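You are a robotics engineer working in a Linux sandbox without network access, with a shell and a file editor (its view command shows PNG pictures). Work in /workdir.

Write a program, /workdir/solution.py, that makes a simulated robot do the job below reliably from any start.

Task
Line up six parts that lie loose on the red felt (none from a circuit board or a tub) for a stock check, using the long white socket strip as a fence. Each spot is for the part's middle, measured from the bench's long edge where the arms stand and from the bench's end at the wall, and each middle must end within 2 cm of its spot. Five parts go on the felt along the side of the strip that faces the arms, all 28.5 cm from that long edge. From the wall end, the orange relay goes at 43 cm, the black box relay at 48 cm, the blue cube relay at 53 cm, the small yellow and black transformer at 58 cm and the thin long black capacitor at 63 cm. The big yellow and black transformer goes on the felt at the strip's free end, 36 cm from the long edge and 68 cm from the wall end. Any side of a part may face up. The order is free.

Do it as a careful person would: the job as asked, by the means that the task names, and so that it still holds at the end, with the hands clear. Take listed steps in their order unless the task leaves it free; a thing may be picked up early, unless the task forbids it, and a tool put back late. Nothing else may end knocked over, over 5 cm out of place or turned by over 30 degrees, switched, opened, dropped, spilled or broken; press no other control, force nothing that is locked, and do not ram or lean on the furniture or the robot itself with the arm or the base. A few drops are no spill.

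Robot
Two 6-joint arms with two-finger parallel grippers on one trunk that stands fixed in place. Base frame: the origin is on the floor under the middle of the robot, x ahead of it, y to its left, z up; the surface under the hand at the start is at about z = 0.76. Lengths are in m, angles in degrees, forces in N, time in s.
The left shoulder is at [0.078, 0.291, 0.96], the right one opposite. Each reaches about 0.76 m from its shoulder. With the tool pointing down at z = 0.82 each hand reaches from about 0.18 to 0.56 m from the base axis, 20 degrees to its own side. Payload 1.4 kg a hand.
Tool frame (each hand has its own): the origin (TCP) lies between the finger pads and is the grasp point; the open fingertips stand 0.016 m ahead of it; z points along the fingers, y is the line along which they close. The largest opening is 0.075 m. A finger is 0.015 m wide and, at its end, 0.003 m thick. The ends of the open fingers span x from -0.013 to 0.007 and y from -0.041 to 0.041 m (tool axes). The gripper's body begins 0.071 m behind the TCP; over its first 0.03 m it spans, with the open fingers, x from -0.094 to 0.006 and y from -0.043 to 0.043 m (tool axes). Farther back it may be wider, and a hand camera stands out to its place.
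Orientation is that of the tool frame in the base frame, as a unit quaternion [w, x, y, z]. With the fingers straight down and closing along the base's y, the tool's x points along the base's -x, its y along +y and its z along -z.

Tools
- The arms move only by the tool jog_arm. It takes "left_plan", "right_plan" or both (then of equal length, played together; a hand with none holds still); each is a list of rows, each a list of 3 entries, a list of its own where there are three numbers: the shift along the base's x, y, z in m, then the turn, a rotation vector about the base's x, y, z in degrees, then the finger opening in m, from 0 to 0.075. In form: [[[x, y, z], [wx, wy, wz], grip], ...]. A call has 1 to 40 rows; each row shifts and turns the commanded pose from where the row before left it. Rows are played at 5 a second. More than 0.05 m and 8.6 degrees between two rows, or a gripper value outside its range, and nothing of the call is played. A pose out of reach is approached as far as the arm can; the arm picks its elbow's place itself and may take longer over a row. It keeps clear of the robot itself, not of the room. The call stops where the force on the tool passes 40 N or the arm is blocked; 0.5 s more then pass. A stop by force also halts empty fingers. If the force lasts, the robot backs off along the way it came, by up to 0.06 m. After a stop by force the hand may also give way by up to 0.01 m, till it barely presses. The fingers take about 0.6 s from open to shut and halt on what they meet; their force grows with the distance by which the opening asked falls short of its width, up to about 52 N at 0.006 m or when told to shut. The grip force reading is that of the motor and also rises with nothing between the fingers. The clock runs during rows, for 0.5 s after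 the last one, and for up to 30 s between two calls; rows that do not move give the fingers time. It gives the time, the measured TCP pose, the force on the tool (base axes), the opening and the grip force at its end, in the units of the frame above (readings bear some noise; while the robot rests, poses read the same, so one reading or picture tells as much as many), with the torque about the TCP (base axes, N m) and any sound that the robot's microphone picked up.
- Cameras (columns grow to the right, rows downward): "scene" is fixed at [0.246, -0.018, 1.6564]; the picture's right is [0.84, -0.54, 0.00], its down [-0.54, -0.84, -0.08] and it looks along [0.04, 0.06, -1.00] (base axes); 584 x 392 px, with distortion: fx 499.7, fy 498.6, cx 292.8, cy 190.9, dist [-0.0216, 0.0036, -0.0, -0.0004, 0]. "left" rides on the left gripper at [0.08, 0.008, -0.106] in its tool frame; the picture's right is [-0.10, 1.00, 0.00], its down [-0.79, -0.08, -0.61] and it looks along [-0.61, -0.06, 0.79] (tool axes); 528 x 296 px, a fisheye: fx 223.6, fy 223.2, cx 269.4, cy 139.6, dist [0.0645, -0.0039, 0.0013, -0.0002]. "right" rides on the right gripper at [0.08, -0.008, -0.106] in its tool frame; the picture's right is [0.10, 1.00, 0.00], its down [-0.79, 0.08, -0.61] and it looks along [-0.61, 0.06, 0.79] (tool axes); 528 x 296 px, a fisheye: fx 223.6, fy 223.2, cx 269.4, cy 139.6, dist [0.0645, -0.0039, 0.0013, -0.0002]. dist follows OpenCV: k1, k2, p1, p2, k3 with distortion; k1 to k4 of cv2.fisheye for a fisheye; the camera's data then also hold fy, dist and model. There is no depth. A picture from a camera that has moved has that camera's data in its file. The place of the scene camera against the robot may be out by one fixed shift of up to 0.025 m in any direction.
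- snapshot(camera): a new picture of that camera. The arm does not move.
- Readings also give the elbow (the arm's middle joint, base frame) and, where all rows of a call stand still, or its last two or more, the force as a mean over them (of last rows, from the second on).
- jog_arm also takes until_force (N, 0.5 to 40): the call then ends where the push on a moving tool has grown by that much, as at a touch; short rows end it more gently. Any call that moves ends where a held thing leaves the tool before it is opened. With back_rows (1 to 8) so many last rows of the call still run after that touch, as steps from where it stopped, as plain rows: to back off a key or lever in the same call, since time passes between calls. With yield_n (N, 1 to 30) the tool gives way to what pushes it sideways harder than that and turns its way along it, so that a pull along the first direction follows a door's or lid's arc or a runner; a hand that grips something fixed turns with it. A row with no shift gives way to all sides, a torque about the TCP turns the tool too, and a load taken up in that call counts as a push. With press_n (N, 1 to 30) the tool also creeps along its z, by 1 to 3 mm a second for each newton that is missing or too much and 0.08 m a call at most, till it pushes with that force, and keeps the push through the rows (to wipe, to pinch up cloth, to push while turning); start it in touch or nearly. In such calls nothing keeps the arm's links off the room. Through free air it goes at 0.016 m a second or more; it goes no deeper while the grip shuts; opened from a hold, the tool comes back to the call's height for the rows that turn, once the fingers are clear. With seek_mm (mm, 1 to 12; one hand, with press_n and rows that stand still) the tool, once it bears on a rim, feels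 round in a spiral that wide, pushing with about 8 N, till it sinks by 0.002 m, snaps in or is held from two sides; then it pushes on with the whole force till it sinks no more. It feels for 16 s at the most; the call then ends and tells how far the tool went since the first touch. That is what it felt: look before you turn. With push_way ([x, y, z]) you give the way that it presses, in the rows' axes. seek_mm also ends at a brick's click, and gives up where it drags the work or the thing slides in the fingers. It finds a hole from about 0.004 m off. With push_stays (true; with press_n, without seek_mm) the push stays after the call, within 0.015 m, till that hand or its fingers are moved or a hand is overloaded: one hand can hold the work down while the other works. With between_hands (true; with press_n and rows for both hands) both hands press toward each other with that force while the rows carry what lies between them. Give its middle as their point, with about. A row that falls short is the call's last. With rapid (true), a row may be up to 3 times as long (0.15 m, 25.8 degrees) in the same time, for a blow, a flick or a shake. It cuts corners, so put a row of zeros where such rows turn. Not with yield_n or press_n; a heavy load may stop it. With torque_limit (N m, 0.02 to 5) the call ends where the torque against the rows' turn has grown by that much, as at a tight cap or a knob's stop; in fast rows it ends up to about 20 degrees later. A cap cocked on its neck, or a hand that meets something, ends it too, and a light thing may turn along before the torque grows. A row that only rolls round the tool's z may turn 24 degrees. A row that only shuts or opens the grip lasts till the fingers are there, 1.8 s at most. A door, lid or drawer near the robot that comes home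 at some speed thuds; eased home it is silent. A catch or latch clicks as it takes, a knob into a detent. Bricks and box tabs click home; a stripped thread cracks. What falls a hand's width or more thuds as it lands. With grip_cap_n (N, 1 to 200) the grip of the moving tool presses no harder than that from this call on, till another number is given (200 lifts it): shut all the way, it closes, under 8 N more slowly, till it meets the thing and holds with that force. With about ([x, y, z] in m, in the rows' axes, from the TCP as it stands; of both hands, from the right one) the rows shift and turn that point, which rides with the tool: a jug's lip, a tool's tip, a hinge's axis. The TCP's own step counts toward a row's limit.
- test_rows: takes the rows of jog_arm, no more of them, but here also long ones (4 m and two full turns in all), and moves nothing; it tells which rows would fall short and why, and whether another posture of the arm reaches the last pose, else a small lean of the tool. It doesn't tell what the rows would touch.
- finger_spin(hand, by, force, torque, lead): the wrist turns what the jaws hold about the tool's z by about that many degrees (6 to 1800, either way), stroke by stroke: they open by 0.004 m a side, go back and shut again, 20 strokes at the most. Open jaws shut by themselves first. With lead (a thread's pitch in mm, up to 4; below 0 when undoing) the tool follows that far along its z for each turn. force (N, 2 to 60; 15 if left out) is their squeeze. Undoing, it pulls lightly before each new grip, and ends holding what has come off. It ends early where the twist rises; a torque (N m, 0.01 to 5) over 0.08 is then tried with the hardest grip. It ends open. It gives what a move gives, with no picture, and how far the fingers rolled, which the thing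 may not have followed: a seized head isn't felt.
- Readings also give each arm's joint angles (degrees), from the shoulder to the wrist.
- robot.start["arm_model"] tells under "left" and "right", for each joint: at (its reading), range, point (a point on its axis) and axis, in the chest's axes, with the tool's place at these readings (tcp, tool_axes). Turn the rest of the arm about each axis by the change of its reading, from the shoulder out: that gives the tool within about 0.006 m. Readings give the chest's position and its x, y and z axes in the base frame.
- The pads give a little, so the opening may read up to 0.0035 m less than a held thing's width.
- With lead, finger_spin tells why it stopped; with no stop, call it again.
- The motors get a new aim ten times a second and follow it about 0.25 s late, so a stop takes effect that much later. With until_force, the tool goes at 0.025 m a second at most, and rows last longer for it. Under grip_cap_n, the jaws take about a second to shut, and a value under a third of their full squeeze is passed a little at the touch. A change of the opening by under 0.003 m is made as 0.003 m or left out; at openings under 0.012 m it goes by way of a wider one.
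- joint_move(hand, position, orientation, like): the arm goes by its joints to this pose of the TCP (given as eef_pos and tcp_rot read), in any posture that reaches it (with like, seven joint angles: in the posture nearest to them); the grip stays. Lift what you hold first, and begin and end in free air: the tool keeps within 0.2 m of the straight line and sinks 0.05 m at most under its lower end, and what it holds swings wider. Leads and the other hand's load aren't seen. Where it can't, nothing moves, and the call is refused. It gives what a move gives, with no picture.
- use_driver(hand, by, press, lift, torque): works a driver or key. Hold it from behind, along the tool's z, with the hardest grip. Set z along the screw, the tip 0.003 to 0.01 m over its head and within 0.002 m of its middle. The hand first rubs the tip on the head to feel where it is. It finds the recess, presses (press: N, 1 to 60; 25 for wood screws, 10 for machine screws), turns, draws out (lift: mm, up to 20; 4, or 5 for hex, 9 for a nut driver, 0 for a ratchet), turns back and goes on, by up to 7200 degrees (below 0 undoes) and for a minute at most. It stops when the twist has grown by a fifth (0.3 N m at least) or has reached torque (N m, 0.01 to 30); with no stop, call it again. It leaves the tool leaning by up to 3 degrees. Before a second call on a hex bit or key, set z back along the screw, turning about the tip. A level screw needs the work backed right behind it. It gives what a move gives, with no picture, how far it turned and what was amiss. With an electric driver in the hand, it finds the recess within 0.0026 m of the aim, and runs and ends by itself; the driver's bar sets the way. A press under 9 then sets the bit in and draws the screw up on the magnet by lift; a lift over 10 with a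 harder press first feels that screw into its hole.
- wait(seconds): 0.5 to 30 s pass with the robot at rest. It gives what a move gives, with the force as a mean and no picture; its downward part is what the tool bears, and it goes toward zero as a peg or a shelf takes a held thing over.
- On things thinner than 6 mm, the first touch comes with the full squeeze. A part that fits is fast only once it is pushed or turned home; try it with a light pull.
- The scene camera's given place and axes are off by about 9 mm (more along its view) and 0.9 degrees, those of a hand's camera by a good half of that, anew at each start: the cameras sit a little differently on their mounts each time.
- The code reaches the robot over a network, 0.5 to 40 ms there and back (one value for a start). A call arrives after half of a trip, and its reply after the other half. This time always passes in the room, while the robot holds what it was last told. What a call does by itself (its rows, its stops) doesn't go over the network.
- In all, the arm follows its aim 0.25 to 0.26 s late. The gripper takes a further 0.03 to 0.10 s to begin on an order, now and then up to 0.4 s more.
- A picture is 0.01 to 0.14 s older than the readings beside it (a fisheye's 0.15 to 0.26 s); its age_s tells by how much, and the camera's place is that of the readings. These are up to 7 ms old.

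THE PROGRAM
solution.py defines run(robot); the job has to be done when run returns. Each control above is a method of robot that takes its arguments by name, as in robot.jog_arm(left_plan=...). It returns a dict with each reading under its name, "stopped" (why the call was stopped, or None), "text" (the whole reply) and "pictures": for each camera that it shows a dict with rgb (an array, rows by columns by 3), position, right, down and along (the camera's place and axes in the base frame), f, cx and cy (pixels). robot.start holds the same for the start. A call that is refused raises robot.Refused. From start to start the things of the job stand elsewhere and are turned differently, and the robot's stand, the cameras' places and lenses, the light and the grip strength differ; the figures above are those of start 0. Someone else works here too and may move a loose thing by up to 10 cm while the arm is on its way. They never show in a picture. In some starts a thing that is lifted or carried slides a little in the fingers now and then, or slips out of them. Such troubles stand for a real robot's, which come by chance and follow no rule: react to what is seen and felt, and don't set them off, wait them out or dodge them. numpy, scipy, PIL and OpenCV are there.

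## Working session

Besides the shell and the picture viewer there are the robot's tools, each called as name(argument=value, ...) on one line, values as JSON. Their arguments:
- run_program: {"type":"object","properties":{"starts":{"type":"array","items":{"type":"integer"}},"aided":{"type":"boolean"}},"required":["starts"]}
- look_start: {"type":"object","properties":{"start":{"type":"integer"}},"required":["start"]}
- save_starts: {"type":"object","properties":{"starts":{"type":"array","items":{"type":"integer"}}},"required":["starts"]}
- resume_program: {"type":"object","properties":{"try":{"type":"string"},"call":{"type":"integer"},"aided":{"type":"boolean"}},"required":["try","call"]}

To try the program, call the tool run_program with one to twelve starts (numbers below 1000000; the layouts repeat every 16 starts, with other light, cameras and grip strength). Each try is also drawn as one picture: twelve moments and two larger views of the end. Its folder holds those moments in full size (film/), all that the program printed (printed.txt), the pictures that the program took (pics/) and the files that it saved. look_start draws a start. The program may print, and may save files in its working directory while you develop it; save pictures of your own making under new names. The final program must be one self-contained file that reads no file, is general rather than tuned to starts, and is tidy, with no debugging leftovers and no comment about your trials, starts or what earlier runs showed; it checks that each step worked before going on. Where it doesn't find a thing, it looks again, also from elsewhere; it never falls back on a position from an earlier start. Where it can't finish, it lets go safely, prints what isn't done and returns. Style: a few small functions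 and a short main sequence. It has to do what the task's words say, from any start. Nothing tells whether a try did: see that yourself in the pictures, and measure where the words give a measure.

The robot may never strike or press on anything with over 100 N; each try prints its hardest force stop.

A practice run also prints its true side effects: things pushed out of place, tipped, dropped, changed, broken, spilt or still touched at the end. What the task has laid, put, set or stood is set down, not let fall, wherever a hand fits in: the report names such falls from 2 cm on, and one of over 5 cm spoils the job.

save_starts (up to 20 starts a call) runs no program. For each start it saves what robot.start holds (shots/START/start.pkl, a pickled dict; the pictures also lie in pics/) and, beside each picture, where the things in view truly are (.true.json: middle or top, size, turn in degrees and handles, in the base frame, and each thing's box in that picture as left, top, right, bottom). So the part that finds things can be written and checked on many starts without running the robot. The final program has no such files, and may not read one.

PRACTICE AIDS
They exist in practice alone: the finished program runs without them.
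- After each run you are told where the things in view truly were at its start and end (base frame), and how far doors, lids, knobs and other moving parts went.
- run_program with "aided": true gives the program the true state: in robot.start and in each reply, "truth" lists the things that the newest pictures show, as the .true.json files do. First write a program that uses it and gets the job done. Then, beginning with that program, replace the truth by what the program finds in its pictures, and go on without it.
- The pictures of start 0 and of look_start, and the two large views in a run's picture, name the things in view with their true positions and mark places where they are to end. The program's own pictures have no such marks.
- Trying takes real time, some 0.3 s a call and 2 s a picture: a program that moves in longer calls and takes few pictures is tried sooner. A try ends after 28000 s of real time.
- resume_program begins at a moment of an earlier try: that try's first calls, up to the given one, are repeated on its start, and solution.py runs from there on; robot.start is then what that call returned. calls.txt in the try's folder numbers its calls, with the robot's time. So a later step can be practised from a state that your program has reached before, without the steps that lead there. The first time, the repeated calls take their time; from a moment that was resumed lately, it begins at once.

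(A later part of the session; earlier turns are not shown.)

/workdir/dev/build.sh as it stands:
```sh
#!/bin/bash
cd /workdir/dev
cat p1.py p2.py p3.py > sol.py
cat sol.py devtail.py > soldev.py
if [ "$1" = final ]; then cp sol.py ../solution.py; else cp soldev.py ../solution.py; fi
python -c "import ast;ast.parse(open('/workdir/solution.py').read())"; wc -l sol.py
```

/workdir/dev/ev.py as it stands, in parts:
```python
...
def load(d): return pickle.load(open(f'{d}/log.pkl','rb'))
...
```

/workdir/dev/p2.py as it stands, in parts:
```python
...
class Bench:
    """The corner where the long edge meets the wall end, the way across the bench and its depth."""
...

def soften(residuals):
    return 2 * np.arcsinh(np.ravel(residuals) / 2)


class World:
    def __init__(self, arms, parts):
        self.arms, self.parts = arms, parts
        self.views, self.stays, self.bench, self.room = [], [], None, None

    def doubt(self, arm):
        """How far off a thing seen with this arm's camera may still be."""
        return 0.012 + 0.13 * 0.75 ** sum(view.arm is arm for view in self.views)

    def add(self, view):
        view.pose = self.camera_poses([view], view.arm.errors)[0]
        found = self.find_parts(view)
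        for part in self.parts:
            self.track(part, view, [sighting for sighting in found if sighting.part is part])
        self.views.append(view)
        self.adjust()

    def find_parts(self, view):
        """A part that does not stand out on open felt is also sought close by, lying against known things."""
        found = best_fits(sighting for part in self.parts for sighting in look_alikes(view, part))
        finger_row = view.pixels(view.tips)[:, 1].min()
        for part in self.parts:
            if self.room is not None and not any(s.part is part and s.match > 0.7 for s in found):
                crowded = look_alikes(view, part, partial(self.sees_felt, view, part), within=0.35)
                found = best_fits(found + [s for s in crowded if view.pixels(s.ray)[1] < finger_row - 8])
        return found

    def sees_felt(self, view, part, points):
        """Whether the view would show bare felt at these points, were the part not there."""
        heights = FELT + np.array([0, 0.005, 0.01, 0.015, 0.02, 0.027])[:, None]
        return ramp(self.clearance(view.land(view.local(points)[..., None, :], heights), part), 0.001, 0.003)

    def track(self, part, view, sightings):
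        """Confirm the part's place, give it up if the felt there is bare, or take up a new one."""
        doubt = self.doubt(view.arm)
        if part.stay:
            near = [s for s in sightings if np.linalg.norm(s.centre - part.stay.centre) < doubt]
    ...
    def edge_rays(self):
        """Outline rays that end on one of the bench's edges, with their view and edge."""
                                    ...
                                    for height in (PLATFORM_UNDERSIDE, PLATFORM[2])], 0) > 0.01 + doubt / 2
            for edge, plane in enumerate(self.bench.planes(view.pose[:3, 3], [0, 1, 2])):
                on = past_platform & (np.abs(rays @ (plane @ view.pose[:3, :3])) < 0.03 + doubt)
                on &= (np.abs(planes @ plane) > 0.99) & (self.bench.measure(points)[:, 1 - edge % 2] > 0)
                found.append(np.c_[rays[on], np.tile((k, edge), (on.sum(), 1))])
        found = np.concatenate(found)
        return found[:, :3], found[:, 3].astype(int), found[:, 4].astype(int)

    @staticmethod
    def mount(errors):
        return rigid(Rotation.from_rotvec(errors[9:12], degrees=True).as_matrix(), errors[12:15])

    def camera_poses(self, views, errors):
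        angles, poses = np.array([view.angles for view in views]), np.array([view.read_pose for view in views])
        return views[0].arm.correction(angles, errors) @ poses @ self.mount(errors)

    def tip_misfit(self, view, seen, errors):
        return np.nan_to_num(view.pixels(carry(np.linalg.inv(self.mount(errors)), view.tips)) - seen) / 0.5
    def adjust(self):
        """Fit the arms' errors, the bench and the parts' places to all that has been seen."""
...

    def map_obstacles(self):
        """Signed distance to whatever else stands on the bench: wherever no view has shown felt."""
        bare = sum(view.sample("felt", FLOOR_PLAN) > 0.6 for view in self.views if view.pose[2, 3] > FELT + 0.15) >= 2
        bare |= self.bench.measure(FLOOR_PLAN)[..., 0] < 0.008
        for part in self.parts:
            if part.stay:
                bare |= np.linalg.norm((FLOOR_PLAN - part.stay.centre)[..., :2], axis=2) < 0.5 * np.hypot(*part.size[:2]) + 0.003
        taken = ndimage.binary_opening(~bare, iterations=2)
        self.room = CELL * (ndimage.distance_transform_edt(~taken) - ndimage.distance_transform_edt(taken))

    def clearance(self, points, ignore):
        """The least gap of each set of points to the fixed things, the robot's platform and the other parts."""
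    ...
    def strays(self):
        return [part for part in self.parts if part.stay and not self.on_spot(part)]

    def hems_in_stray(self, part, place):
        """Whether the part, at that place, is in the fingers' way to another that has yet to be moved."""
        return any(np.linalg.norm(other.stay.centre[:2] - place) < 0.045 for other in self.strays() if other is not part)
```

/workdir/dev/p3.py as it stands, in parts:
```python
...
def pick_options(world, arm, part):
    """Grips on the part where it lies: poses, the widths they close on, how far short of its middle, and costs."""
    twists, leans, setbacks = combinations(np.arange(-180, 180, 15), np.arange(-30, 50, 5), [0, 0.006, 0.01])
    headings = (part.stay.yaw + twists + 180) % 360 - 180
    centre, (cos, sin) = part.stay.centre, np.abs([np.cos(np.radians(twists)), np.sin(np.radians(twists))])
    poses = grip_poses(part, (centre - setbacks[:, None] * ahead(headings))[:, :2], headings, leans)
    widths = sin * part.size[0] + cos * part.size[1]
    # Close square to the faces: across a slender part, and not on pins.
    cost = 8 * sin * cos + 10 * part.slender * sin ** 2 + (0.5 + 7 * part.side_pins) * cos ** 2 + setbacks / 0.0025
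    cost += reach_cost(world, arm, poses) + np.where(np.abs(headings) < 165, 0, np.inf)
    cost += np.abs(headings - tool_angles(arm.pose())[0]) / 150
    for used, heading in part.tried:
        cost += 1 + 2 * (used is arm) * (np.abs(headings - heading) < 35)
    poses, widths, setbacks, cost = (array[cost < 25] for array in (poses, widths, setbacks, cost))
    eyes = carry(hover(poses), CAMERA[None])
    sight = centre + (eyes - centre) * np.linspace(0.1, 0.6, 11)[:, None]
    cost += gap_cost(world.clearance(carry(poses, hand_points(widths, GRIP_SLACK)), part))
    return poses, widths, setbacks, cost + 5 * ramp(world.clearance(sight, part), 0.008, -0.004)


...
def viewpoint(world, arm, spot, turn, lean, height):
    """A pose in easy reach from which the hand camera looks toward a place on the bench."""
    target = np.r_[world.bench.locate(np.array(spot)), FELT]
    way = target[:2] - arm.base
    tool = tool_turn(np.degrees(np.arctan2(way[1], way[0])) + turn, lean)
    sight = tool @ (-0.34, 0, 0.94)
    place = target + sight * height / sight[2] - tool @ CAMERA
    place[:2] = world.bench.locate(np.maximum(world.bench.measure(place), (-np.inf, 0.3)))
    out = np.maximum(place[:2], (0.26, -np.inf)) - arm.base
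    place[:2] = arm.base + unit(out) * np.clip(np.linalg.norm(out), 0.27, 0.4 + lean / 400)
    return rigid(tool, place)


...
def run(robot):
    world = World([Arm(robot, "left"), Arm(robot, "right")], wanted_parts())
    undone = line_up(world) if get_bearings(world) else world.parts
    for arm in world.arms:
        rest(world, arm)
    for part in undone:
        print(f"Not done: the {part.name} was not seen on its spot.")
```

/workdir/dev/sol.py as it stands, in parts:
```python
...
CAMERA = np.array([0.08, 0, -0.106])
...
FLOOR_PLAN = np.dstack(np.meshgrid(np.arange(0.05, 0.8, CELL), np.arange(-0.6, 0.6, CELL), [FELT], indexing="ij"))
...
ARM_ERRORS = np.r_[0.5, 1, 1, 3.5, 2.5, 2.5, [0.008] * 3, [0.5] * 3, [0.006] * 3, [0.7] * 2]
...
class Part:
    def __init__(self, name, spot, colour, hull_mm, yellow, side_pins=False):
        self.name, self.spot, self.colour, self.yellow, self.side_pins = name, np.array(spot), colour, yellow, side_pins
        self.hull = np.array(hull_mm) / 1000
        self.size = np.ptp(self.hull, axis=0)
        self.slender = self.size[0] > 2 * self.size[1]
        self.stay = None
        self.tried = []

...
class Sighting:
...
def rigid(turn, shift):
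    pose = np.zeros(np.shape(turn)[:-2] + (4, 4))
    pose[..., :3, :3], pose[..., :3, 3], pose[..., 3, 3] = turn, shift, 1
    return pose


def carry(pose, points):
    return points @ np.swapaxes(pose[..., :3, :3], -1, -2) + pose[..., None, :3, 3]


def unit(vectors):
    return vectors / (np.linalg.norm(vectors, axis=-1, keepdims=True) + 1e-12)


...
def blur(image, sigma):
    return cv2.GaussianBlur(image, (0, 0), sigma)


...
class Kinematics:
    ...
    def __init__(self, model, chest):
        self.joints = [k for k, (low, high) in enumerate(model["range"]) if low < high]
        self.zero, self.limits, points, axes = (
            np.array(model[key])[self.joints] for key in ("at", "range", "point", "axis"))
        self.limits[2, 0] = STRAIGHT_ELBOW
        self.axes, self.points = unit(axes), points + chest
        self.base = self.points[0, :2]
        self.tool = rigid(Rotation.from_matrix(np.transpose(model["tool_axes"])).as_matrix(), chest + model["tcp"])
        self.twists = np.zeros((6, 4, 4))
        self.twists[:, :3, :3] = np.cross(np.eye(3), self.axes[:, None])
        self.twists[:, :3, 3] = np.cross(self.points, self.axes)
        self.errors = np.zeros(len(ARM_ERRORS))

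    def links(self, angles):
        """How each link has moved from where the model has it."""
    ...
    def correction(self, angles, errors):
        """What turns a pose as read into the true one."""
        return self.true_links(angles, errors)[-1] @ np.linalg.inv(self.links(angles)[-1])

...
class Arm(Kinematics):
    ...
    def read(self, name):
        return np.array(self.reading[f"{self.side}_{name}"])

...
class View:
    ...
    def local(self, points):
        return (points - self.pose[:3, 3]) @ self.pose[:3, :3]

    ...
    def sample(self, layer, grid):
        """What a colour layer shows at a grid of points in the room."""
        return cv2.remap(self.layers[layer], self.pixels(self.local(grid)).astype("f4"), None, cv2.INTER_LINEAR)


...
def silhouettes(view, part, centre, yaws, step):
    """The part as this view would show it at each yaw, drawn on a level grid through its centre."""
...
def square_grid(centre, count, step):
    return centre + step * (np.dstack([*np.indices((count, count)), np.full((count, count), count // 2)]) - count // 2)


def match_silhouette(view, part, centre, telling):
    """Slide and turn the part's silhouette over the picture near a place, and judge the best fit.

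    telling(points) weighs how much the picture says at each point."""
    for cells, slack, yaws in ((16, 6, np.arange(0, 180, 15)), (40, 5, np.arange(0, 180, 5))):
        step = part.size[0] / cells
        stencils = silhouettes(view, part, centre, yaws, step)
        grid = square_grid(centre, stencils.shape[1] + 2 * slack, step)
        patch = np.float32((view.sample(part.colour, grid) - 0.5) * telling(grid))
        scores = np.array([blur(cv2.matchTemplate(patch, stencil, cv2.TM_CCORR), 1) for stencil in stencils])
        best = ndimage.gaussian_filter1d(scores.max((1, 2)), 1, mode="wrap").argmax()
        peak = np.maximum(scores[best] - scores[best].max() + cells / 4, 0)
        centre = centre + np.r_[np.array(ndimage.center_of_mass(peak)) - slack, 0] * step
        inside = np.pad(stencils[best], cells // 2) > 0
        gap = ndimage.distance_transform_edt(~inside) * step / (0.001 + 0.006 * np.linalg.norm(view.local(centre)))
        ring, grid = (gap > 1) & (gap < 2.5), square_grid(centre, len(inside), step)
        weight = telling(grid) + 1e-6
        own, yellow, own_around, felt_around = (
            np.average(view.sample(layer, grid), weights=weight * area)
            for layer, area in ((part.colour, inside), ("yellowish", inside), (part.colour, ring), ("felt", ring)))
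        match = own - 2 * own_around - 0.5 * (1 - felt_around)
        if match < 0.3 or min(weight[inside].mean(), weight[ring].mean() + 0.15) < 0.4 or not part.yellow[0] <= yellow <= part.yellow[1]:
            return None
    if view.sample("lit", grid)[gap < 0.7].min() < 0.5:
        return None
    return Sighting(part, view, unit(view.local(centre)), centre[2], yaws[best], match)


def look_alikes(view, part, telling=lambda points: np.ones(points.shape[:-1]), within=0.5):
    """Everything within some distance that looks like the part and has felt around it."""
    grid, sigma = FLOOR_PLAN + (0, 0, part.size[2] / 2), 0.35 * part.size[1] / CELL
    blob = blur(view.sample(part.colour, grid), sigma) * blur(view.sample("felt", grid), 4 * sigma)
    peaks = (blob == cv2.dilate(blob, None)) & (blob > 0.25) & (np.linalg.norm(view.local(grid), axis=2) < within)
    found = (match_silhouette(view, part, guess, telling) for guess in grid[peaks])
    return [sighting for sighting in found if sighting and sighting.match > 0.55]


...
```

```bash
cd /workdir/dev; export OMP_NUM_THREADS=1
python - <<'EOF'
s=open('p1.py').read()
old=s[s.index('def match_silhouette'):s.index('def look_alikes')]
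new='''def fit_silhouette(view, part, centre, telling, cells, slack, yaws):
    """Slide and turn the part's silhouette, drawn so many cells long, over the picture near a place."""
    step = part.size[0] / cells
    stencils = silhouettes(view, part, centre, yaws, step)
    grid = square_grid(centre, stencils.shape[1] + 2 * slack, step)
    patch = np.float32((view.sample(part.colour, grid) - 0.5) * telling(grid))
    scores = np.array([blur(cv2.matchTemplate(patch, stencil, cv2.TM_CCORR), 1) for stencil in stencils])
    best = ndimage.gaussian_filter1d(scores.max((1, 2)), 1, mode="wrap").argmax()
    peak = np.maximum(scores[best] - scores[best].max() + cells / 4, 0)
    return centre + np.r_[np.array(ndimage.center_of_mass(peak)) - slack, 0] * step, yaws[best], stencils[best]


def judge_silhouette(view, part, centre, telling, cells, stencil):
    """How well the part's colour fills the silhouette and felt surrounds it (0 to 1), and whether all is in view."""
    step, inside = part.size[0] / cells, np.pad(stencil, cells // 2) > 0
    gap = ndimage.distance_transform_edt(~inside) * step / (0.001 + 0.006 * np.linalg.norm(view.local(centre)))
    ring, grid = (gap > 1) & (gap < 2.5), square_grid(centre, len(inside), step)
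    weight = telling(grid) + 1e-6
    own, yellow, own_around, felt_around = (
        np.average(view.sample(layer, grid), weights=weight * area)
        for layer, area in ((part.colour, inside), ("yellowish", inside), (part.colour, ring), ("felt", ring)))
    enough_seen = weight[inside].mean() >= 0.4 and weight[ring].mean() >= 0.25
    right_tint = part.yellow[0] <= yellow <= part.yellow[1]
    match = own - 2 * own_around - 0.5 * (1 - felt_around) if enough_seen and right_tint else 0
    return match, view.sample("lit", grid)[gap < 0.7].min() >= 0.5


def sight(view, part, centre, telling):
    """A sighting of the part near a place, or None; telling(points) weighs how much the picture says there."""
    for cells, slack, yaws in ((16, 6, np.arange(0, 180, 15)), (40, 5, np.arange(0, 180, 5))):
        centre, yaw, stencil = fit_silhouette(view, part, centre, telling, cells, slack, yaws)
        match, whole = judge_silhouette(view, part, centre, telling, cells, stencil)
        if match < 0.3:
            return None
    return Sighting(part, view, unit(view.local(centre)), centre[2], yaw, match) if whole else None


'''
s=s.replace(old,new).replace("found = (match_silhouette(view, part, guess, telling)","found = (sight(view, part, guess, telling)")
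s=s.replace('''        self.name, self.spot, self.colour, self.yellow, self.side_pins = name, np.array(spot), colour, yellow, side_pins
''','''        self.name, self.spot, self.colour = name, np.array(spot), colour
        self.yellow, self.side_pins = yellow, side_pins
''')
s=s.replace('''        self.errors = np.zeros(len(ARM_ERRORS))

    def links''','''        self.errors = np.zeros(len(ARM_ERRORS))

    def links''')
open('p1.py','w').write(s)

s=open('p2.py').read()
# the joint fit becomes a class of its own
a=s.index('    @staticmethod\n    def mount'); b=s.index('    def map_obstacles')
s=s[:a]+s[b:]
s=s.replace('''def soften(residuals):
    return 2 * np.arcsinh(np.ravel(residuals) / 2)


''','''def soften(residuals):
    return 2 * np.arcsinh(np.ravel(residuals) / 2)


def camera_mount(errors):
    return rigid(Rotation.from_rotvec(errors[9:12], degrees=True).as_matrix(), errors[12:15])


def camera_poses(views, errors):
    """Where one arm's camera truly was, given that arm's errors."""
    angles, poses = np.array([view.angles for view in views]), np.array([view.read_pose for view in views])
    return views[0].arm.correction(angles, errors) @ poses @ camera_mount(errors)


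class Fit:
    """The arms' errors, the bench and the parts' places, fitted to all that has been seen."""

    def __init__(self, world):
        self.world, self.stays = world, [stay for stay in world.stays if stay.sightings]
        sightings = [s for stay in self.stays for s in stay.sightings]
        self.of_stay = np.repeat(np.arange(len(self.stays)), [len(stay.sightings) for stay in self.stays])
        self.of_view = np.array([world.views.index(s.view) for s in sightings], int)
        self.part_rays = np.reshape([s.ray for s in sightings], (-1, 3))
        self.spread = np.array([np.hypot(0.003, 0.0008 / s.distance) for s in sightings])[:, None]
        self.edge_rays, self.ray_view, self.ray_edge = world.edge_rays()
        self.views = [[view for view in world.views if view.arm is arm] for arm in world.arms]
        self.tips = [views and np.ma.median(np.ma.masked_invalid([v.tip_pixels for v in views]), 0).filled(np.nan)
                     for views in self.views]
        self.bench = (world.bench or Bench()).values

    def unpack(self, values):
        errors, bench, places = np.split(values, np.cumsum([2 * len(ARM_ERRORS), len(self.bench)]))
        errors, poses = errors.reshape(2, -1) * ARM_ERRORS, np.zeros((len(self.world.views), 4, 4))
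        for views, error in zip(self.views, errors):
            if views:
                poses[[view.arm is views[0].arm for view in self.world.views]] = camera_poses(views, error)
        return errors, poses, Bench(*bench), np.c_[places.reshape(-1, 2), [stay.centre[2] for stay in self.stays]]

    def misfit(self, values):
        errors, poses, bench, centres = self.unpack(values)
        turns, eyes = poses[:, :3, :3], poses[:, :3, 3]
        seen = np.einsum("nij,nj->ni", turns[self.of_view], self.part_rays)
        parts = (unit(centres[self.of_stay] - eyes[self.of_view]) - seen) / self.spread
        planes = bench.planes(eyes[self.ray_view], self.ray_edge)
        edges = np.einsum("ni,nij,nj->n", planes, turns[self.ray_view], self.edge_rays) / 0.011
        tips = [np.nan_to_num(views[0].pixels(carry(np.linalg.inv(camera_mount(error)), views[0].tips)) - pixels) / 0.5
                for views, pixels, error in zip(self.views, self.tips, errors) if views]
        return np.r_[values[:errors.size], bench.values - self.bench, soften(parts), soften(edges), soften(tips)]

    def apply(self):
        world = self.world
        start = np.r_[np.ravel([arm.errors / ARM_ERRORS for arm in world.arms]), self.bench,
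                      np.ravel([stay.centre[:2] for stay in self.stays])]
        errors, poses, bench, centres = self.unpack(least_squares(self.misfit, start, x_scale="jac", ftol=1e-4).x)
        for arm, error in zip(world.arms, errors):
            arm.errors = error
        for view, pose in zip(world.views, poses):
            view.pose = pose
        for stay, centre in zip(self.stays, centres):
            stay.centre = centre
        world.bench = world.bench and bench


''')
s=s.replace('self.adjust()','Fit(self).apply()').replace('self.camera_poses([view]','camera_poses([view]')
s=s.replace('''class World:
''','''class World:
    """What the pictures have shown of the bench and the things on it."""

''')
s=s.replace('''                bare |= np.linalg.norm((FLOOR_PLAN - part.stay.centre)[..., :2], axis=2) < 0.5 * np.hypot(*part.size[:2]) + 0.003
''','''                apart = np.linalg.norm((FLOOR_PLAN - part.stay.centre)[..., :2], axis=2)
                bare |= apart < 0.5 * np.hypot(*part.size[:2]) + 0.003
''')
s=s.replace('''        return any(np.linalg.norm(other.stay.centre[:2] - place) < 0.045 for other in self.strays() if other is not part)
''','''        others = [other for other in self.strays() if other is not part]
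        return any(np.linalg.norm(other.stay.centre[:2] - place) < 0.045 for other in others)
''')
open('p2.py','w').write(s)
s=open('p3.py').read()
s=s.replace('''    sight = centre + (eyes - centre) * np.linspace(0.1, 0.6, 11)[:, None]''','''    line_of_sight = centre + (eyes - centre) * np.linspace(0.1, 0.6, 11)[:, None]''').replace('world.clearance(sight, part)','world.clearance(line_of_sight, part)')
s=s.replace('''    sight = tool @ (-0.34, 0, 0.94)
    place = target + sight * height / sight[2] - tool @ CAMERA''','''    gaze = tool @ (-0.34, 0, 0.94)
    place = target + gaze * height / gaze[2] - tool @ CAMERA''')
open('p3.py','w').write(s)
EOF
./build.sh; awk 'length>120 {print FILENAME":"FNR": "length}' sol.py
cat > same.py <<'EOF'
# the clean program against a log: are its calls the same?
from rb import *
import sys
class Replay:
    class Refused(Exception): pass
    def __init__(s,d):
        st,s.log=pickle.load(open(f'/workdir/runs/{d}/log.pkl','rb')); s.start=unpack(st); s.start.pop('truth',None); s.k=0; s.worst=0
    def __getattr__(s,name):
        def call(**kw):
            n,k2,r=s.log[s.k]; s.k+=1; assert n==name and kw.keys()==k2.keys(),(s.k,n,name)
            for key in kw:
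                if 'plan' in key:
                    A,B=(np.array([[*a,*b,c] for a,b,c in p]) for p in (kw[key],k2[key])); s.worst=max(s.worst,np.abs(A.sum(0)-B.sum(0))[:3].max())
            r=unpack(r); r.pop('truth',None); return r
        return call
for d in sys.argv[1:]:
    r=Replay(d); sol.run(r); print(d,r.k,len(r.log),'worst shift difference',r.worst,flush=True)
EOF
python same.py 018_start72 018_start49 > a.txt 2>&1 & python same.py 018_start71 018_start63 > b.txt 2>&1; wait; cat a.txt b.txt
```

```text
997 sol.py
018_start72 193 193 worst shift difference 0
018_start49 195 195 worst shift difference 0
018_start71 208 208 worst shift difference 0
018_start63 188 188 worst shift difference 0
```

```bash
cd /workdir/dev; ./build.sh final; cmp sol.py ../solution.py && echo same; grep -n -i "truth\|open(\|pickle\|print(" ../solution.py
```

```text
997 sol.py
same
997:        print(f"Not done: the {part.name} was not seen on its spot.")
```

run_program(starts=[4096,4097,4098,4099,4100,4101,4102,4103])

```text
start 4096: the program ran to its end; ended at 609 s after 224 calls; force stops 0; side effects: none; picture: runs/019_start4096/film.png
truly, at the start (base frame, m): orange power relay middle [0.265, 0.206, 0.77], turned 48.0 degrees; repair bench middle [0.57, -0.44, 0.745], turned 90.0 degrees; blue relay middle [0.287, 0.034, 0.767], turned 121.0 degrees; small yellow transformer middle [0.395, 0.012, 0.767], turned -160.0 degrees; black relay middle [0.39, 0.11, 0.767], turned 90.0 degrees; long black capacitor middle [0.35, -0.03, 0.766], turned -180.0 degrees; spare transformer middle [0.381, -0.138, 0.775], turned -118.0 degrees; bench mains switch middle [0.55, 0.251, 0.797], turned to -12.0 degrees (shut -12.0, open 12.0); blue disc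 varistor middle [0.323, -0.234, 0.77], turned 90.0 degrees; yellow box capacitor middle [0.348, -0.23, 0.77], turned 90.0 degrees; blue box capacitor middle [0.387, -0.218, 0.77], turned 90.0 degrees; brown can capacitor middle [0.33, -0.262, 0.77], turned 90.0 degrees; yellow taped choke middle [0.354, -0.26, 0.77], turned 90.0 degrees; green power supply board middle [0.37, -0.27, 0.769], turned 90.0 degrees; soldering iron plug middle [0.558, -0.01, 0.804], turned 90.0 degrees; solder wire reel middle [0.548, -0.287, 0.774], turned 70.0 degrees
truly, at the end (base frame, m): orange power relay middle [0.474, 0.161, 0.77], turned 90.0 degrees; repair bench middle [0.57, -0.44, 0.745], turned 90.0 degrees; blue relay middle [0.473, 0.06, 0.767], turned 180.0 degrees; small yellow transformer middle [0.476, 0.013, 0.767], turned -180.0 degrees; black relay middle [0.476, 0.112, 0.767], turned -180.0 degrees; long black capacitor middle [0.474, -0.038, 0.766], turned -90.0 degrees; spare transformer middle [0.549, -0.089, 0.775], turned -3.0 degrees; brown can capacitor middle [0.33, -0.262, 0.77], turned 90.0 degrees; yellow taped choke middle [0.354, -0.26, 0.77], turned 90.0 degrees; yellow box capacitor middle [0.348, -0.23, 0.77], turned 90.0 degrees; green power supply board middle [0.37, -0.27, 0.769], turned 90.0 degrees; blue box capacitor middle [0.387, -0.218, 0.77], turned 90.0 degrees; cross screwdriver middle [0.23, -0.45, 0.775], turned 90.0 degrees; black flux brush middle [0.469, -0.428, 0.764], turned 93.0 degrees; bench mains switch middle [0.55, 0.251, 0.797], turned to -12.0 degrees (shut -12.0, open 12.0); solder wire reel middle [0.548, -0.287, 0.774], turned 70.0 degrees
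truly, parts that move: bench mains switch turns from -12 (shut) to 12 (open) degrees: -12 at the start, -12 to -12 on the way, -12 at the end; second right parts cabinet drawer slides from 0 (shut) to 125 (open) mm: 0 at the start, 0 to 0 on the way, 0 at the end; multimeter dial turns from 0 (shut) to 180 (open) degrees: 0 at the start, 0 to 0 on the way, 0 at the end; third right parts cabinet drawer slides from 0 (shut) to 125 (open) mm: 0 at the start, 0 to 0 on the way, 0 at the end; top right parts cabinet drawer slides from 0 (shut) to 125 (open) mm: 0 at the start, 0 to 0 on the way, 0 at the end; bottom third parts cabinet drawer slides from 0 (shut) to 125 (open) mm: 0 at the start, 0 to 0 on the way, 0 at the end; bottom right parts cabinet drawer slides from 0 (shut) to 125 (open) mm: 0 at the start, 0 to 0 on the way, 0 at the end; brass wool slides from 0 (shut) to 14 (open) mm: -0 at the start, -0 to -0 on the way, -0 at the end

start 4097: the program ran to its end; ended at 518 s after 189 calls; force stops 0; side effects: none; picture: runs/019_start4097/film.png
truly, at the start (base frame, m): orange power relay middle [0.329, 0.26, 0.77], turned 148.0 degrees; repair bench middle [0.62, -0.39, 0.745], turned 90.0 degrees; blue relay middle [0.266, 0.124, 0.767], turned 104.0 degrees; small yellow transformer middle [0.42, 0.078, 0.767], turned 160.0 degrees; black relay middle [0.44, 0.16, 0.767], turned 90.0 degrees; long black capacitor middle [0.4, 0.02, 0.766], turned -180.0 degrees; spare transformer middle [0.445, -0.078, 0.775], turned -28.0 degrees; blue disc varistor middle [0.373, -0.184, 0.77], turned 90.0 degrees; yellow box capacitor middle [0.398, -0.18, 0.77], turned 90.0 degrees; blue box capacitor middle [0.437, -0.168, 0.77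], turned 90.0 degrees; brown can capacitor middle [0.38, -0.212, 0.77], turned 90.0 degrees; yellow taped choke middle [0.404, -0.21, 0.77], turned 90.0 degrees; green power supply board middle [0.42, -0.22, 0.769], turned 90.0 degrees; soldering iron plug middle [0.608, 0.04, 0.804], turned 90.0 degrees; bench mains switch middle [0.6, 0.301, 0.797], turned to -12.0 degrees (shut -12.0, open 12.0); solder wire reel middle [0.598, -0.237, 0.774], turned 70.0 degrees
truly, at the end (base frame, m): orange power relay middle [0.524, 0.211, 0.77], turned 103.0 degrees; repair bench middle [0.62, -0.39, 0.745], turned 90.0 degrees; blue relay middle [0.524, 0.11, 0.767], turned 180.0 degrees; small yellow transformer middle [0.522, 0.06, 0.767], turned -180.0 degrees; black relay middle [0.526, 0.159, 0.767], turned 90.0 degrees; long black capacitor middle [0.521, 0.01, 0.766], turned -90.0 degrees; spare transformer middle [0.603, -0.038, 0.775], turned -29.0 degrees; cross screwdriver middle [0.28, -0.4, 0.775], turned 90.0 degrees; brown can capacitor middle [0.38, -0.212, 0.77], turned 90.0 degrees; blue disc varistor middle [0.373, -0.184, 0.77], turned 90.0 degrees; yellow taped choke middle [0.404, -0.21, 0.77], turned 90.0 degrees; green power supply board middle [0.42, -0.22, 0.769], turned 90.0 degrees; yellow box capacitor middle [0.398, -0.18, 0.77], turned 90.0 degrees; blue box capacitor middle [0.437, -0.168, 0.77], turned 90.0 degrees; black flux brush middle [0.52, -0.378, 0.764], turned 93.0 degrees; bottom right parts cabinet drawer middle [0.065, 0.559, 0.949], slid to 0.0 (shut 0.0, open 0.125)
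truly, parts that move: bench mains switch turns from -12 (shut) to 12 (open) degrees: -12 at the start, -12 to -12 on the way, -12 at the end; bottom right parts cabinet drawer slides from 0 (shut) to 125 (open) mm: 0 at the start, 0 to 0 on the way, 0 at the end; third right parts cabinet drawer slides from 0 (shut) to 125 (open) mm: 0 at the start, 0 to 0 on the way, 0 at the end; second right parts cabinet drawer slides from 0 (shut) to 125 (open) mm: 0 at the start, 0 to 0 on the way, 0 at the end

start 4098: the program ran to its end; ended at 520 s after 195 calls; force stops 0; side effects: none; picture: runs/019_start4098/film.png
truly, at the start (base frame, m): orange power relay middle [0.359, 0.203, 0.77], turned -143.0 degrees; repair bench middle [0.62, -0.44, 0.745], turned 90.0 degrees; blue relay middle [0.374, 0.013, 0.767], turned -120.0 degrees; small yellow transformer middle [0.493, 0.006, 0.767], turned 159.0 degrees; black relay middle [0.44, 0.11, 0.767], turned 90.0 degrees; long black capacitor middle [0.4, -0.03, 0.766], turned -180.0 degrees; spare transformer middle [0.471, -0.156, 0.775], turned -131.0 degrees; blue disc varistor middle [0.373, -0.234, 0.77], turned 90.0 degrees; yellow box capacitor middle [0.398, -0.23, 0.77], turned 90.0 degrees; brown can capacitor middle [0.38, -0.262, 0.77], turned 90.0 degrees; blue box capacitor middle [0.437, -0.218, 0.77], turned 90.0 degrees; yellow taped choke middle [0.404, -0.26, 0.77], turned 90.0 degrees; green power supply board middle [0.42, -0.27, 0.769], turned 90.0 degrees; bench mains switch middle [0.6, 0.251, 0.797], turned to -12.0 degrees (shut -12.0, open 12.0); soldering iron plug middle [0.608, -0.01, 0.804], turned 90.0 degrees; solder wire reel middle [0.598, -0.287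, 0.774], turned 70.0 degrees
truly, at the end (base frame, m): orange power relay middle [0.521, 0.158, 0.77], turned -89.0 degrees; repair bench middle [0.62, -0.44, 0.745], turned 90.0 degrees; blue relay middle [0.525, 0.057, 0.767], turned -91.0 degrees; small yellow transformer middle [0.523, 0.008, 0.767], turned -179.0 degrees; black relay middle [0.526, 0.109, 0.767], turned 105.0 degrees; long black capacitor middle [0.522, -0.036, 0.766], turned 91.0 degrees; spare transformer middle [0.598, -0.09, 0.775], turned -15.0 degrees; brown can capacitor middle [0.38, -0.262, 0.77], turned 90.0 degrees; yellow taped choke middle [0.404, -0.26, 0.77], turned 90.0 degrees; yellow box capacitor middle [0.398, -0.23, 0.77], turned 90.0 degrees; green power supply board middle [0.42, -0.27, 0.769], turned 90.0 degrees; cross screwdriver middle [0.28, -0.45, 0.775], turned 90.0 degrees; blue box capacitor middle [0.437, -0.218, 0.77], turned 90.0 degrees; bottom right parts cabinet drawer middle [0.065, 0.509, 0.949], slid to 0.0 (shut 0.0, open 0.125); black flux brush middle [0.519, -0.428, 0.764], turned 93.0 degrees; solder wire reel middle [0.598, -0.287, 0.774], turned 70.0 degrees
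truly, parts that move: bench mains switch turns from -12 (shut) to 12 (open) degrees: -12 at the start, -12 to -12 on the way, -12 at the end; bottom right parts cabinet drawer slides from 0 (shut) to 125 (open) mm: 0 at the start, 0 to 0 on the way, 0 at the end; third right parts cabinet drawer slides from 0 (shut) to 125 (open) mm: 0 at the start, 0 to 0 on the way, 0 at the end; second right parts cabinet drawer slides from 0 (shut) to 125 (open) mm: 0 at the start, 0 to 0 on the way, 0 at the end; top right parts cabinet drawer slides from 0 (shut) to 125 (open) mm: 0 at the start, 0 to 0 on the way, 0 at the end; second third parts cabinet drawer slides from 0 (shut) to 125 (open) mm: 0 at the start, 0 to 0 on the way, 0 at the end

start 4099: the program ran to its end; ended at 515 s after 189 calls; force stops 0; side effects: none; picture: runs/019_start4099/film.png
truly, at the start (base frame, m): orange power relay middle [0.32, 0.106, 0.77], turned -95.0 degrees; repair bench middle [0.57, -0.44, 0.745], turned 90.0 degrees; blue relay middle [0.245, 0.018, 0.767], turned 96.0 degrees; small yellow transformer middle [0.429, 0.079, 0.767], turned 163.0 degrees; black relay middle [0.39, 0.11, 0.767], turned 90.0 degrees; long black capacitor middle [0.35, -0.03, 0.766], turned -180.0 degrees; spare transformer middle [0.394, -0.117, 0.775], turned -5.0 degrees; yellow box capacitor middle [0.348, -0.23, 0.77], turned 90.0 degrees; blue box capacitor middle [0.387, -0.218, 0.77], turned 90.0 degrees; brown can capacitor middle [0.33, -0.262, 0.77], turned 90.0 degrees; yellow taped choke middle [0.354, -0.26, 0.77], turned 90.0 degrees; green power supply board middle [0.37, -0.27, 0.769], turned 90.0 degrees; bench mains switch middle [0.55, 0.251,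 0.797], turned to -12.0 degrees (shut -12.0, open 12.0); soldering iron plug middle [0.558, -0.01, 0.804], turned 90.0 degrees; solder wire reel middle [0.548, -0.287, 0.774], turned 70.0 degrees; cross screwdriver middle [0.23, -0.45, 0.775], turned 90.0 degrees
truly, at the end (base frame, m): orange power relay middle [0.474, 0.159, 0.77], turned -90.0 degrees; repair bench middle [0.57, -0.44, 0.745], turned 90.0 degrees; blue relay middle [0.475, 0.06, 0.767], turned -179.0 degrees; small yellow transformer middle [0.473, 0.01, 0.767], turned 91.0 degrees; black relay middle [0.474, 0.111, 0.767], turned 90.0 degrees; long black capacitor middle [0.477, -0.039, 0.766], turned -89.0 degrees; spare transformer middle [0.548, -0.09, 0.775], turned -14.0 degrees; brown can capacitor middle [0.33, -0.262, 0.77], turned 90.0 degrees; yellow taped choke middle [0.354, -0.26, 0.77], turned 90.0 degrees; yellow box capacitor middle [0.348, -0.23, 0.77], turned 90.0 degrees; green power supply board middle [0.37, -0.27, 0.769], turned 90.0 degrees; blue box capacitor middle [0.387, -0.218, 0.77], turned 90.0 degrees; cross screwdriver middle [0.23, -0.45, 0.775], turned 90.0 degrees; black flux brush middle [0.47, -0.428, 0.764], turned 93.0 degrees; bench mains switch middle [0.55, 0.251, 0.797], turned to -12.0 degrees (shut -12.0, open 12.0); solder wire reel middle [0.548, -0.287, 0.774], turned 70.0 degrees
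truly, parts that move: bench mains switch turns from -12 (shut) to 12 (open) degrees: -12 at the start, -12 to -12 on the way, -12 at the end; bottom right parts cabinet drawer slides from 0 (shut) to 125 (open) mm: 0 at the start, 0 to 0 on the way, 0 at the end; third right parts cabinet drawer slides from 0 (shut) to 125 (open) mm: 0 at the start, 0 to 0 on the way, 0 at the end; second right parts cabinet drawer slides from 0 (shut) to 125 (open) mm: 0 at the start, 0 to 0 on the way, 0 at the end; top right parts cabinet drawer slides from 0 (shut) to 125 (open) mm: 0 at the start, 0 to 0 on the way, 0 at the end; brass wool slides from 0 (shut) to 14 (open) mm: -0 at the start, -0 to -0 on the way, -0 at the end; multimeter dial turns from 0 (shut) to 180 (open) degrees: 0 at the start, 0 to 0 on the way, 0 at the end

start 4100: the program ran to its end; ended at 557 s after 207 calls; force stops 0; side effects: none; picture: runs/019_start4100/film.png
truly, at the start (base frame, m): orange power relay middle [0.324, 0.127, 0.77], turned -108.0 degrees; repair bench middle [0.62, -0.39, 0.745], turned 90.0 degrees; blue relay middle [0.324, 0.046, 0.767], turned -139.0 degrees; small yellow transformer middle [0.429, 0.043, 0.767], turned -2.0 degrees; black relay middle [0.44, 0.16, 0.767], turned 90.0 degrees; long black capacitor middle [0.4, 0.02, 0.766], turned -180.0 degrees; spare transformer middle [0.567, -0.053, 0.775], turned 18.0 degrees; yellow box capacitor middle [0.398, -0.18, 0.77], turned 90.0 degrees; brown can capacitor middle [0.38, -0.212, 0.77], turned 90.0 degrees; blue box capacitor middle [0.437, -0.168, 0.77], turned 90.0 degrees; yellow taped choke middle [0.404, -0.21, 0.77], turned 90.0 degrees; green power supply board middle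 [0.42, -0.22, 0.769], turned 90.0 degrees; soldering iron plug middle [0.608, 0.04, 0.804], turned 90.0 degrees; bench mains switch middle [0.6, 0.301, 0.797], turned to -12.0 degrees (shut -12.0, open 12.0); cross screwdriver middle [0.28, -0.4, 0.775], turned 90.0 degrees; bottom right parts cabinet drawer middle [0.065, 0.559, 0.949], slid to 0.0 (shut 0.0, open 0.125)
truly, at the end (base frame, m): orange power relay middle [0.519, 0.208, 0.77], turned -91.0 degrees; repair bench middle [0.62, -0.39, 0.745], turned 90.0 degrees; blue relay middle [0.525, 0.11, 0.767], turned 180.0 degrees; small yellow transformer middle [0.521, 0.062, 0.767], turned 0.0 degrees; black relay middle [0.522, 0.161, 0.767], turned 90.0 degrees; long black capacitor middle [0.521, 0.012, 0.766], turned -90.0 degrees; spare transformer middle [0.595, -0.041, 0.775], turned 14.0 degrees; cross screwdriver middle [0.28, -0.4, 0.775], turned 90.0 degrees; brown can capacitor middle [0.38, -0.212, 0.77], turned 90.0 degrees; blue disc varistor middle [0.373, -0.184, 0.77], turned 90.0 degrees; yellow taped choke middle [0.404, -0.21, 0.77], turned 90.0 degrees; yellow box capacitor middle [0.398, -0.18, 0.77], turned 90.0 degrees; green power supply board middle [0.42, -0.22, 0.769], turned 90.0 degrees; blue box capacitor middle [0.437, -0.168, 0.77], turned 90.0 degrees; black flux brush middle [0.52, -0.378, 0.764], turned 93.0 degrees; bench mains switch middle [0.6, 0.301, 0.797], turned to -12.0 degrees (shut -12.0, open 12.0)
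truly, parts that move: bench mains switch turns from -12 (shut) to 12 (open) degrees: -12 at the start, -12 to -12 on the way, -12 at the end; bottom right parts cabinet drawer slides from 0 (shut) to 125 (open) mm: 0 at the start, 0 to 0 on the way, 0 at the end; third right parts cabinet drawer slides from 0 (shut) to 125 (open) mm: 0 at the start, 0 to 0 on the way, 0 at the end; second right parts cabinet drawer slides from 0 (shut) to 125 (open) mm: 0 at the start, 0 to 0 on the way, 0 at the end; brass wool slides from 0 (shut) to 14 (open) mm: -0 at the start, -0 to -0 on the way, -0 at the end

start 4101: the program ran to its end; ended at 519 s after 190 calls; force stops 0; side effects: none; picture: runs/019_start4101/film.png
truly, at the start (base frame, m): orange power relay middle [0.341, 0.112, 0.77], turned -13.0 degrees; repair bench middle [0.57, -0.44, 0.745], turned 90.0 degrees; blue relay middle [0.255, -0.014, 0.767], turned 109.0 degrees; small yellow transformer middle [0.414, 0.028, 0.767], turned -27.0 degrees; black relay middle [0.39, 0.11, 0.767], turned 90.0 degrees; long black capacitor middle [0.35, -0.03, 0.766], turned -180.0 degrees; spare transformer middle [0.543, -0.116, 0.775], turned -3.0 degrees; blue disc varistor middle [0.323, -0.234, 0.77], turned 90.0 degrees; yellow box capacitor middle [0.348, -0.23, 0.77], turned 90.0 degrees; blue box capacitor middle [0.387, -0.218, 0.77], turned 90.0 degrees; brown can capacitor middle [0.33, -0.262, 0.77], turned 90.0 degrees; yellow taped choke middle [0.354, -0.26, 0.77], turned 90.0 degrees; green power supply board middle [0.37, -0.27, 0.769], turned 90.0 degrees; soldering iron plug middle [0.558, -0.01, 0.804], turned 90.0 degrees; bench mains switch middle [0.55, 0.251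, 0.797], turned to -12.0 degrees (shut -12.0, open 12.0); solder wire reel middle [0.548, -0.287, 0.774], turned 70.0 degrees
truly, at the end (base frame, m): orange power relay middle [0.473, 0.16, 0.77], turned 90.0 degrees; repair bench middle [0.57, -0.44, 0.745], turned 90.0 degrees; blue relay middle [0.475, 0.059, 0.767], turned 180.0 degrees; small yellow transformer middle [0.479, 0.011, 0.767], turned 2.0 degrees; black relay middle [0.472, 0.108, 0.767], turned 90.0 degrees; long black capacitor middle [0.473, -0.041, 0.766], turned -90.0 degrees; spare transformer middle [0.549, -0.09, 0.775], turned 1.0 degrees; brown can capacitor middle [0.33, -0.262, 0.77], turned 90.0 degrees; blue disc varistor middle [0.323, -0.234, 0.77], turned 90.0 degrees; yellow taped choke middle [0.354, -0.26, 0.77], turned 90.0 degrees; yellow box capacitor middle [0.348, -0.23, 0.77], turned 90.0 degrees; green power supply board middle [0.37, -0.27, 0.769], turned 90.0 degrees; blue box capacitor middle [0.387, -0.218, 0.77], turned 90.0 degrees; cross screwdriver middle [0.23, -0.45, 0.775], turned 90.0 degrees; black flux brush middle [0.469, -0.428, 0.764], turned 93.0 degrees; bench mains switch middle [0.55, 0.251, 0.797], turned to -12.0 degrees (shut -12.0, open 12.0)
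truly, parts that move: bench mains switch turns from -12 (shut) to 12 (open) degrees: -12 at the start, -12 to -12 on the way, -12 at the end; second right parts cabinet drawer slides from 0 (shut) to 125 (open) mm: 0 at the start, 0 to 0 on the way, 0 at the end; multimeter dial turns from 0 (shut) to 180 (open) degrees: 0 at the start, 0 to 0 on the way, 0 at the end; brass wool slides from 0 (shut) to 14 (open) mm: -0 at the start, -0 to -0 on the way, -0 at the end; third right parts cabinet drawer slides from 0 (shut) to 125 (open) mm: 0 at the start, 0 to 0 on the way, 0 at the end; top right parts cabinet drawer slides from 0 (shut) to 125 (open) mm: 0 at the start, 0 to 0 on the way, 0 at the end; third third parts cabinet drawer slides from 0 (shut) to 125 (open) mm: 0 at the start, 0 to 0 on the way, 0 at the end; bottom right parts cabinet drawer slides from 0 (shut) to 125 (open) mm: 0 at the start, 0 to 0 on the way, 0 at the end

start 4102: the program ran to its end; ended at 521 s after 195 calls; force stops 0; side effects: none; picture: runs/019_start4102/film.png
truly, at the start (base frame, m): orange power relay middle [0.3, 0.176, 0.77], turned 106.0 degrees; repair bench middle [0.62, -0.44, 0.745], turned 90.0 degrees; blue relay middle [0.329, 0.062, 0.767], turned 72.0 degrees; small yellow transformer middle [0.449, 0.015, 0.767], turned 101.0 degrees; black relay middle [0.44, 0.11, 0.767], turned 90.0 degrees; long black capacitor middle [0.4, -0.03, 0.766], turned -180.0 degrees; spare transformer middle [0.444, -0.077, 0.775], turned -86.0 degrees; blue disc varistor middle [0.373, -0.234, 0.77], turned 90.0 degrees; yellow box capacitor middle [0.398, -0.23, 0.77], turned 90.0 degrees; brown can capacitor middle [0.38, -0.262, 0.77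], turned 90.0 degrees; blue box capacitor middle [0.437, -0.218, 0.77], turned 90.0 degrees; yellow taped choke middle [0.404, -0.26, 0.77], turned 90.0 degrees; green power supply board middle [0.42, -0.27, 0.769], turned 90.0 degrees; soldering iron plug middle [0.608, -0.01, 0.804], turned 90.0 degrees; bench mains switch middle [0.6, 0.251, 0.797], turned to -12.0 degrees (shut -12.0, open 12.0); solder wire reel middle [0.598, -0.287, 0.774], turned 70.0 degrees
truly, at the end (base frame, m): orange power relay middle [0.52, 0.16, 0.77], turned 177.0 degrees; repair bench middle [0.62, -0.44, 0.745], turned 90.0 degrees; blue relay middle [0.521, 0.06, 0.767], turned 91.0 degrees; small yellow transformer middle [0.526, 0.01, 0.767], turned 90.0 degrees; black relay middle [0.525, 0.11, 0.767], turned 90.0 degrees; long black capacitor middle [0.528, -0.036, 0.766], turned 91.0 degrees; spare transformer middle [0.6, -0.092, 0.775], turned -14.0 degrees; brown can capacitor middle [0.38, -0.262, 0.77], turned 90.0 degrees; blue disc varistor middle [0.373, -0.234, 0.77], turned 90.0 degrees; yellow taped choke middle [0.404, -0.26, 0.77], turned 90.0 degrees; yellow box capacitor middle [0.398, -0.23, 0.77], turned 90.0 degrees; green power supply board middle [0.42, -0.27, 0.769], turned 90.0 degrees; cross screwdriver middle [0.28, -0.45, 0.775], turned 90.0 degrees; blue box capacitor middle [0.437, -0.218, 0.77], turned 90.0 degrees; bottom right parts cabinet drawer middle [0.065, 0.509, 0.949], slid to 0.0 (shut 0.0, open 0.125); black flux brush middle [0.519, -0.428, 0.764], turned 93.0 degrees
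truly, parts that move: bench mains switch turns from -12 (shut) to 12 (open) degrees: -12 at the start, -12 to -12 on the way, -12 at the end; bottom right parts cabinet drawer slides from 0 (shut) to 125 (open) mm: 0 at the start, 0 to 0 on the way, 0 at the end; third right parts cabinet drawer slides from 0 (shut) to 125 (open) mm: 0 at the start, 0 to 0 on the way, 0 at the end; second right parts cabinet drawer slides from 0 (shut) to 125 (open) mm: 0 at the start, 0 to 0 on the way, 0 at the end; top right parts cabinet drawer slides from 0 (shut) to 125 (open) mm: 0 at the start, 0 to 0 on the way, 0 at the end; third third parts cabinet drawer slides from 0 (shut) to 125 (open) mm: 0 at the start, 0 to 0 on the way, 0 at the end

start 4103: the program ran to its end; ended at 601 s after 224 calls; force stops 0; side effects: none; picture: runs/019_start4103/film.png
truly, at the start (base frame, m): orange power relay middle [0.573, -0.083, 0.77], turned -25.0 degrees; repair bench middle [0.304, -0.714, 0.745], turned 45.0 degrees; blue relay middle [0.448, -0.108, 0.767], turned 174.0 degrees; small yellow transformer middle [0.57, -0.243, 0.767], turned 67.0 degrees; black relay middle [0.566, -0.198, 0.767], turned 45.0 degrees; long black capacitor middle [0.438, -0.269, 0.766], turned 135.0 degrees; spare transformer middle [0.407, -0.321, 0.775], turned 12.0 degrees; yellow box capacitor middle [0.295, -0.409, 0.77], turned 45.0 degrees; blue disc varistor middle [0.275, -0.394, 0.77], turned 45.0 degrees; blue box capacitor middle [0.332, -0.428, 0.77], turned 45.0 degrees; brown can capacitor middle [0.26, -0.419, 0.77], turned 45.0 degrees; yellow taped choke middle [0.278, -0.434, 0.77], turned 45.0 degrees; green power supply board middle [0.283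, -0.453, 0.769], turned 45.0 degrees; soldering iron plug middle [0.6, -0.402, 0.804], turned 45.0 degrees; solder wire reel middle [0.397, -0.591, 0.774], turned 25.0 degrees; black flux brush middle [0.241, -0.635, 0.764], turned 48.0 degrees
truly, at the end (base frame, m): orange power relay middle [0.656, -0.222, 0.77], turned -120.0 degrees; repair bench middle [0.304, -0.714, 0.745], turned 45.0 degrees; blue relay middle [0.587, -0.295, 0.767], turned 45.0 degrees; small yellow transformer middle [0.554, -0.325, 0.767], turned 49.0 degrees; black relay middle [0.622, -0.261, 0.767], turned -30.0 degrees; long black capacitor middle [0.519, -0.365, 0.766], turned 45.0 degrees; spare transformer middle [0.535, -0.454, 0.775], turned 135.0 degrees; blue disc varistor middle [0.275, -0.394, 0.77], turned 45.0 degrees; yellow box capacitor middle [0.295, -0.409, 0.77], turned 45.0 degrees; brown can capacitor middle [0.26, -0.419, 0.77], turned 45.0 degrees; yellow taped choke middle [0.278, -0.434, 0.77], turned 45.0 degrees; blue box capacitor middle [0.332, -0.428, 0.77], turned 45.0 degrees; bottom second parts cabinet drawer middle [0.446, 0.486, 0.949], slid to 0.0 (shut 0.0, open 0.125); green power supply board middle [0.283, -0.453, 0.769], turned 45.0 degrees; bottom third parts cabinet drawer middle [0.514, 0.417, 0.949], slid to 0.0 (shut 0.0, open 0.125); third third parts cabinet drawer middle [0.514, 0.417, 1.022], slid to 0.0 (shut 0.0, open 0.125)
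truly, parts that move: bottom third parts cabinet drawer slides from 0 (shut) to 125 (open) mm: 0 at the start, 0 to 0 on the way, 0 at the end; third third parts cabinet drawer slides from 0 (shut) to 125 (open) mm: 0 at the start, 0 to 0 on the way, 0 at the end; bottom right parts cabinet drawer slides from 0 (shut) to 125 (open) mm: 0 at the start, 0 to 0 on the way, 0 at the end; third right parts cabinet drawer slides from 0 (shut) to 125 (open) mm: 0 at the start, 0 to 0 on the way, 0 at the end; second right parts cabinet drawer slides from 0 (shut) to 125 (open) mm: 0 at the start, 0 to 0 on the way, 0 at the end; top third parts cabinet drawer slides from 0 (shut) to 125 (open) mm: 0 at the start, 0 to 0 on the way, 0 at the end; top second parts cabinet drawer slides from 0 (shut) to 125 (open) mm: 0 at the start, 0 to 0 on the way, 0 at the end; top left parts cabinet drawer slides from 0 (shut) to 125 (open) mm: 0 at the start, 0 to 0 on the way, 0 at the end
```

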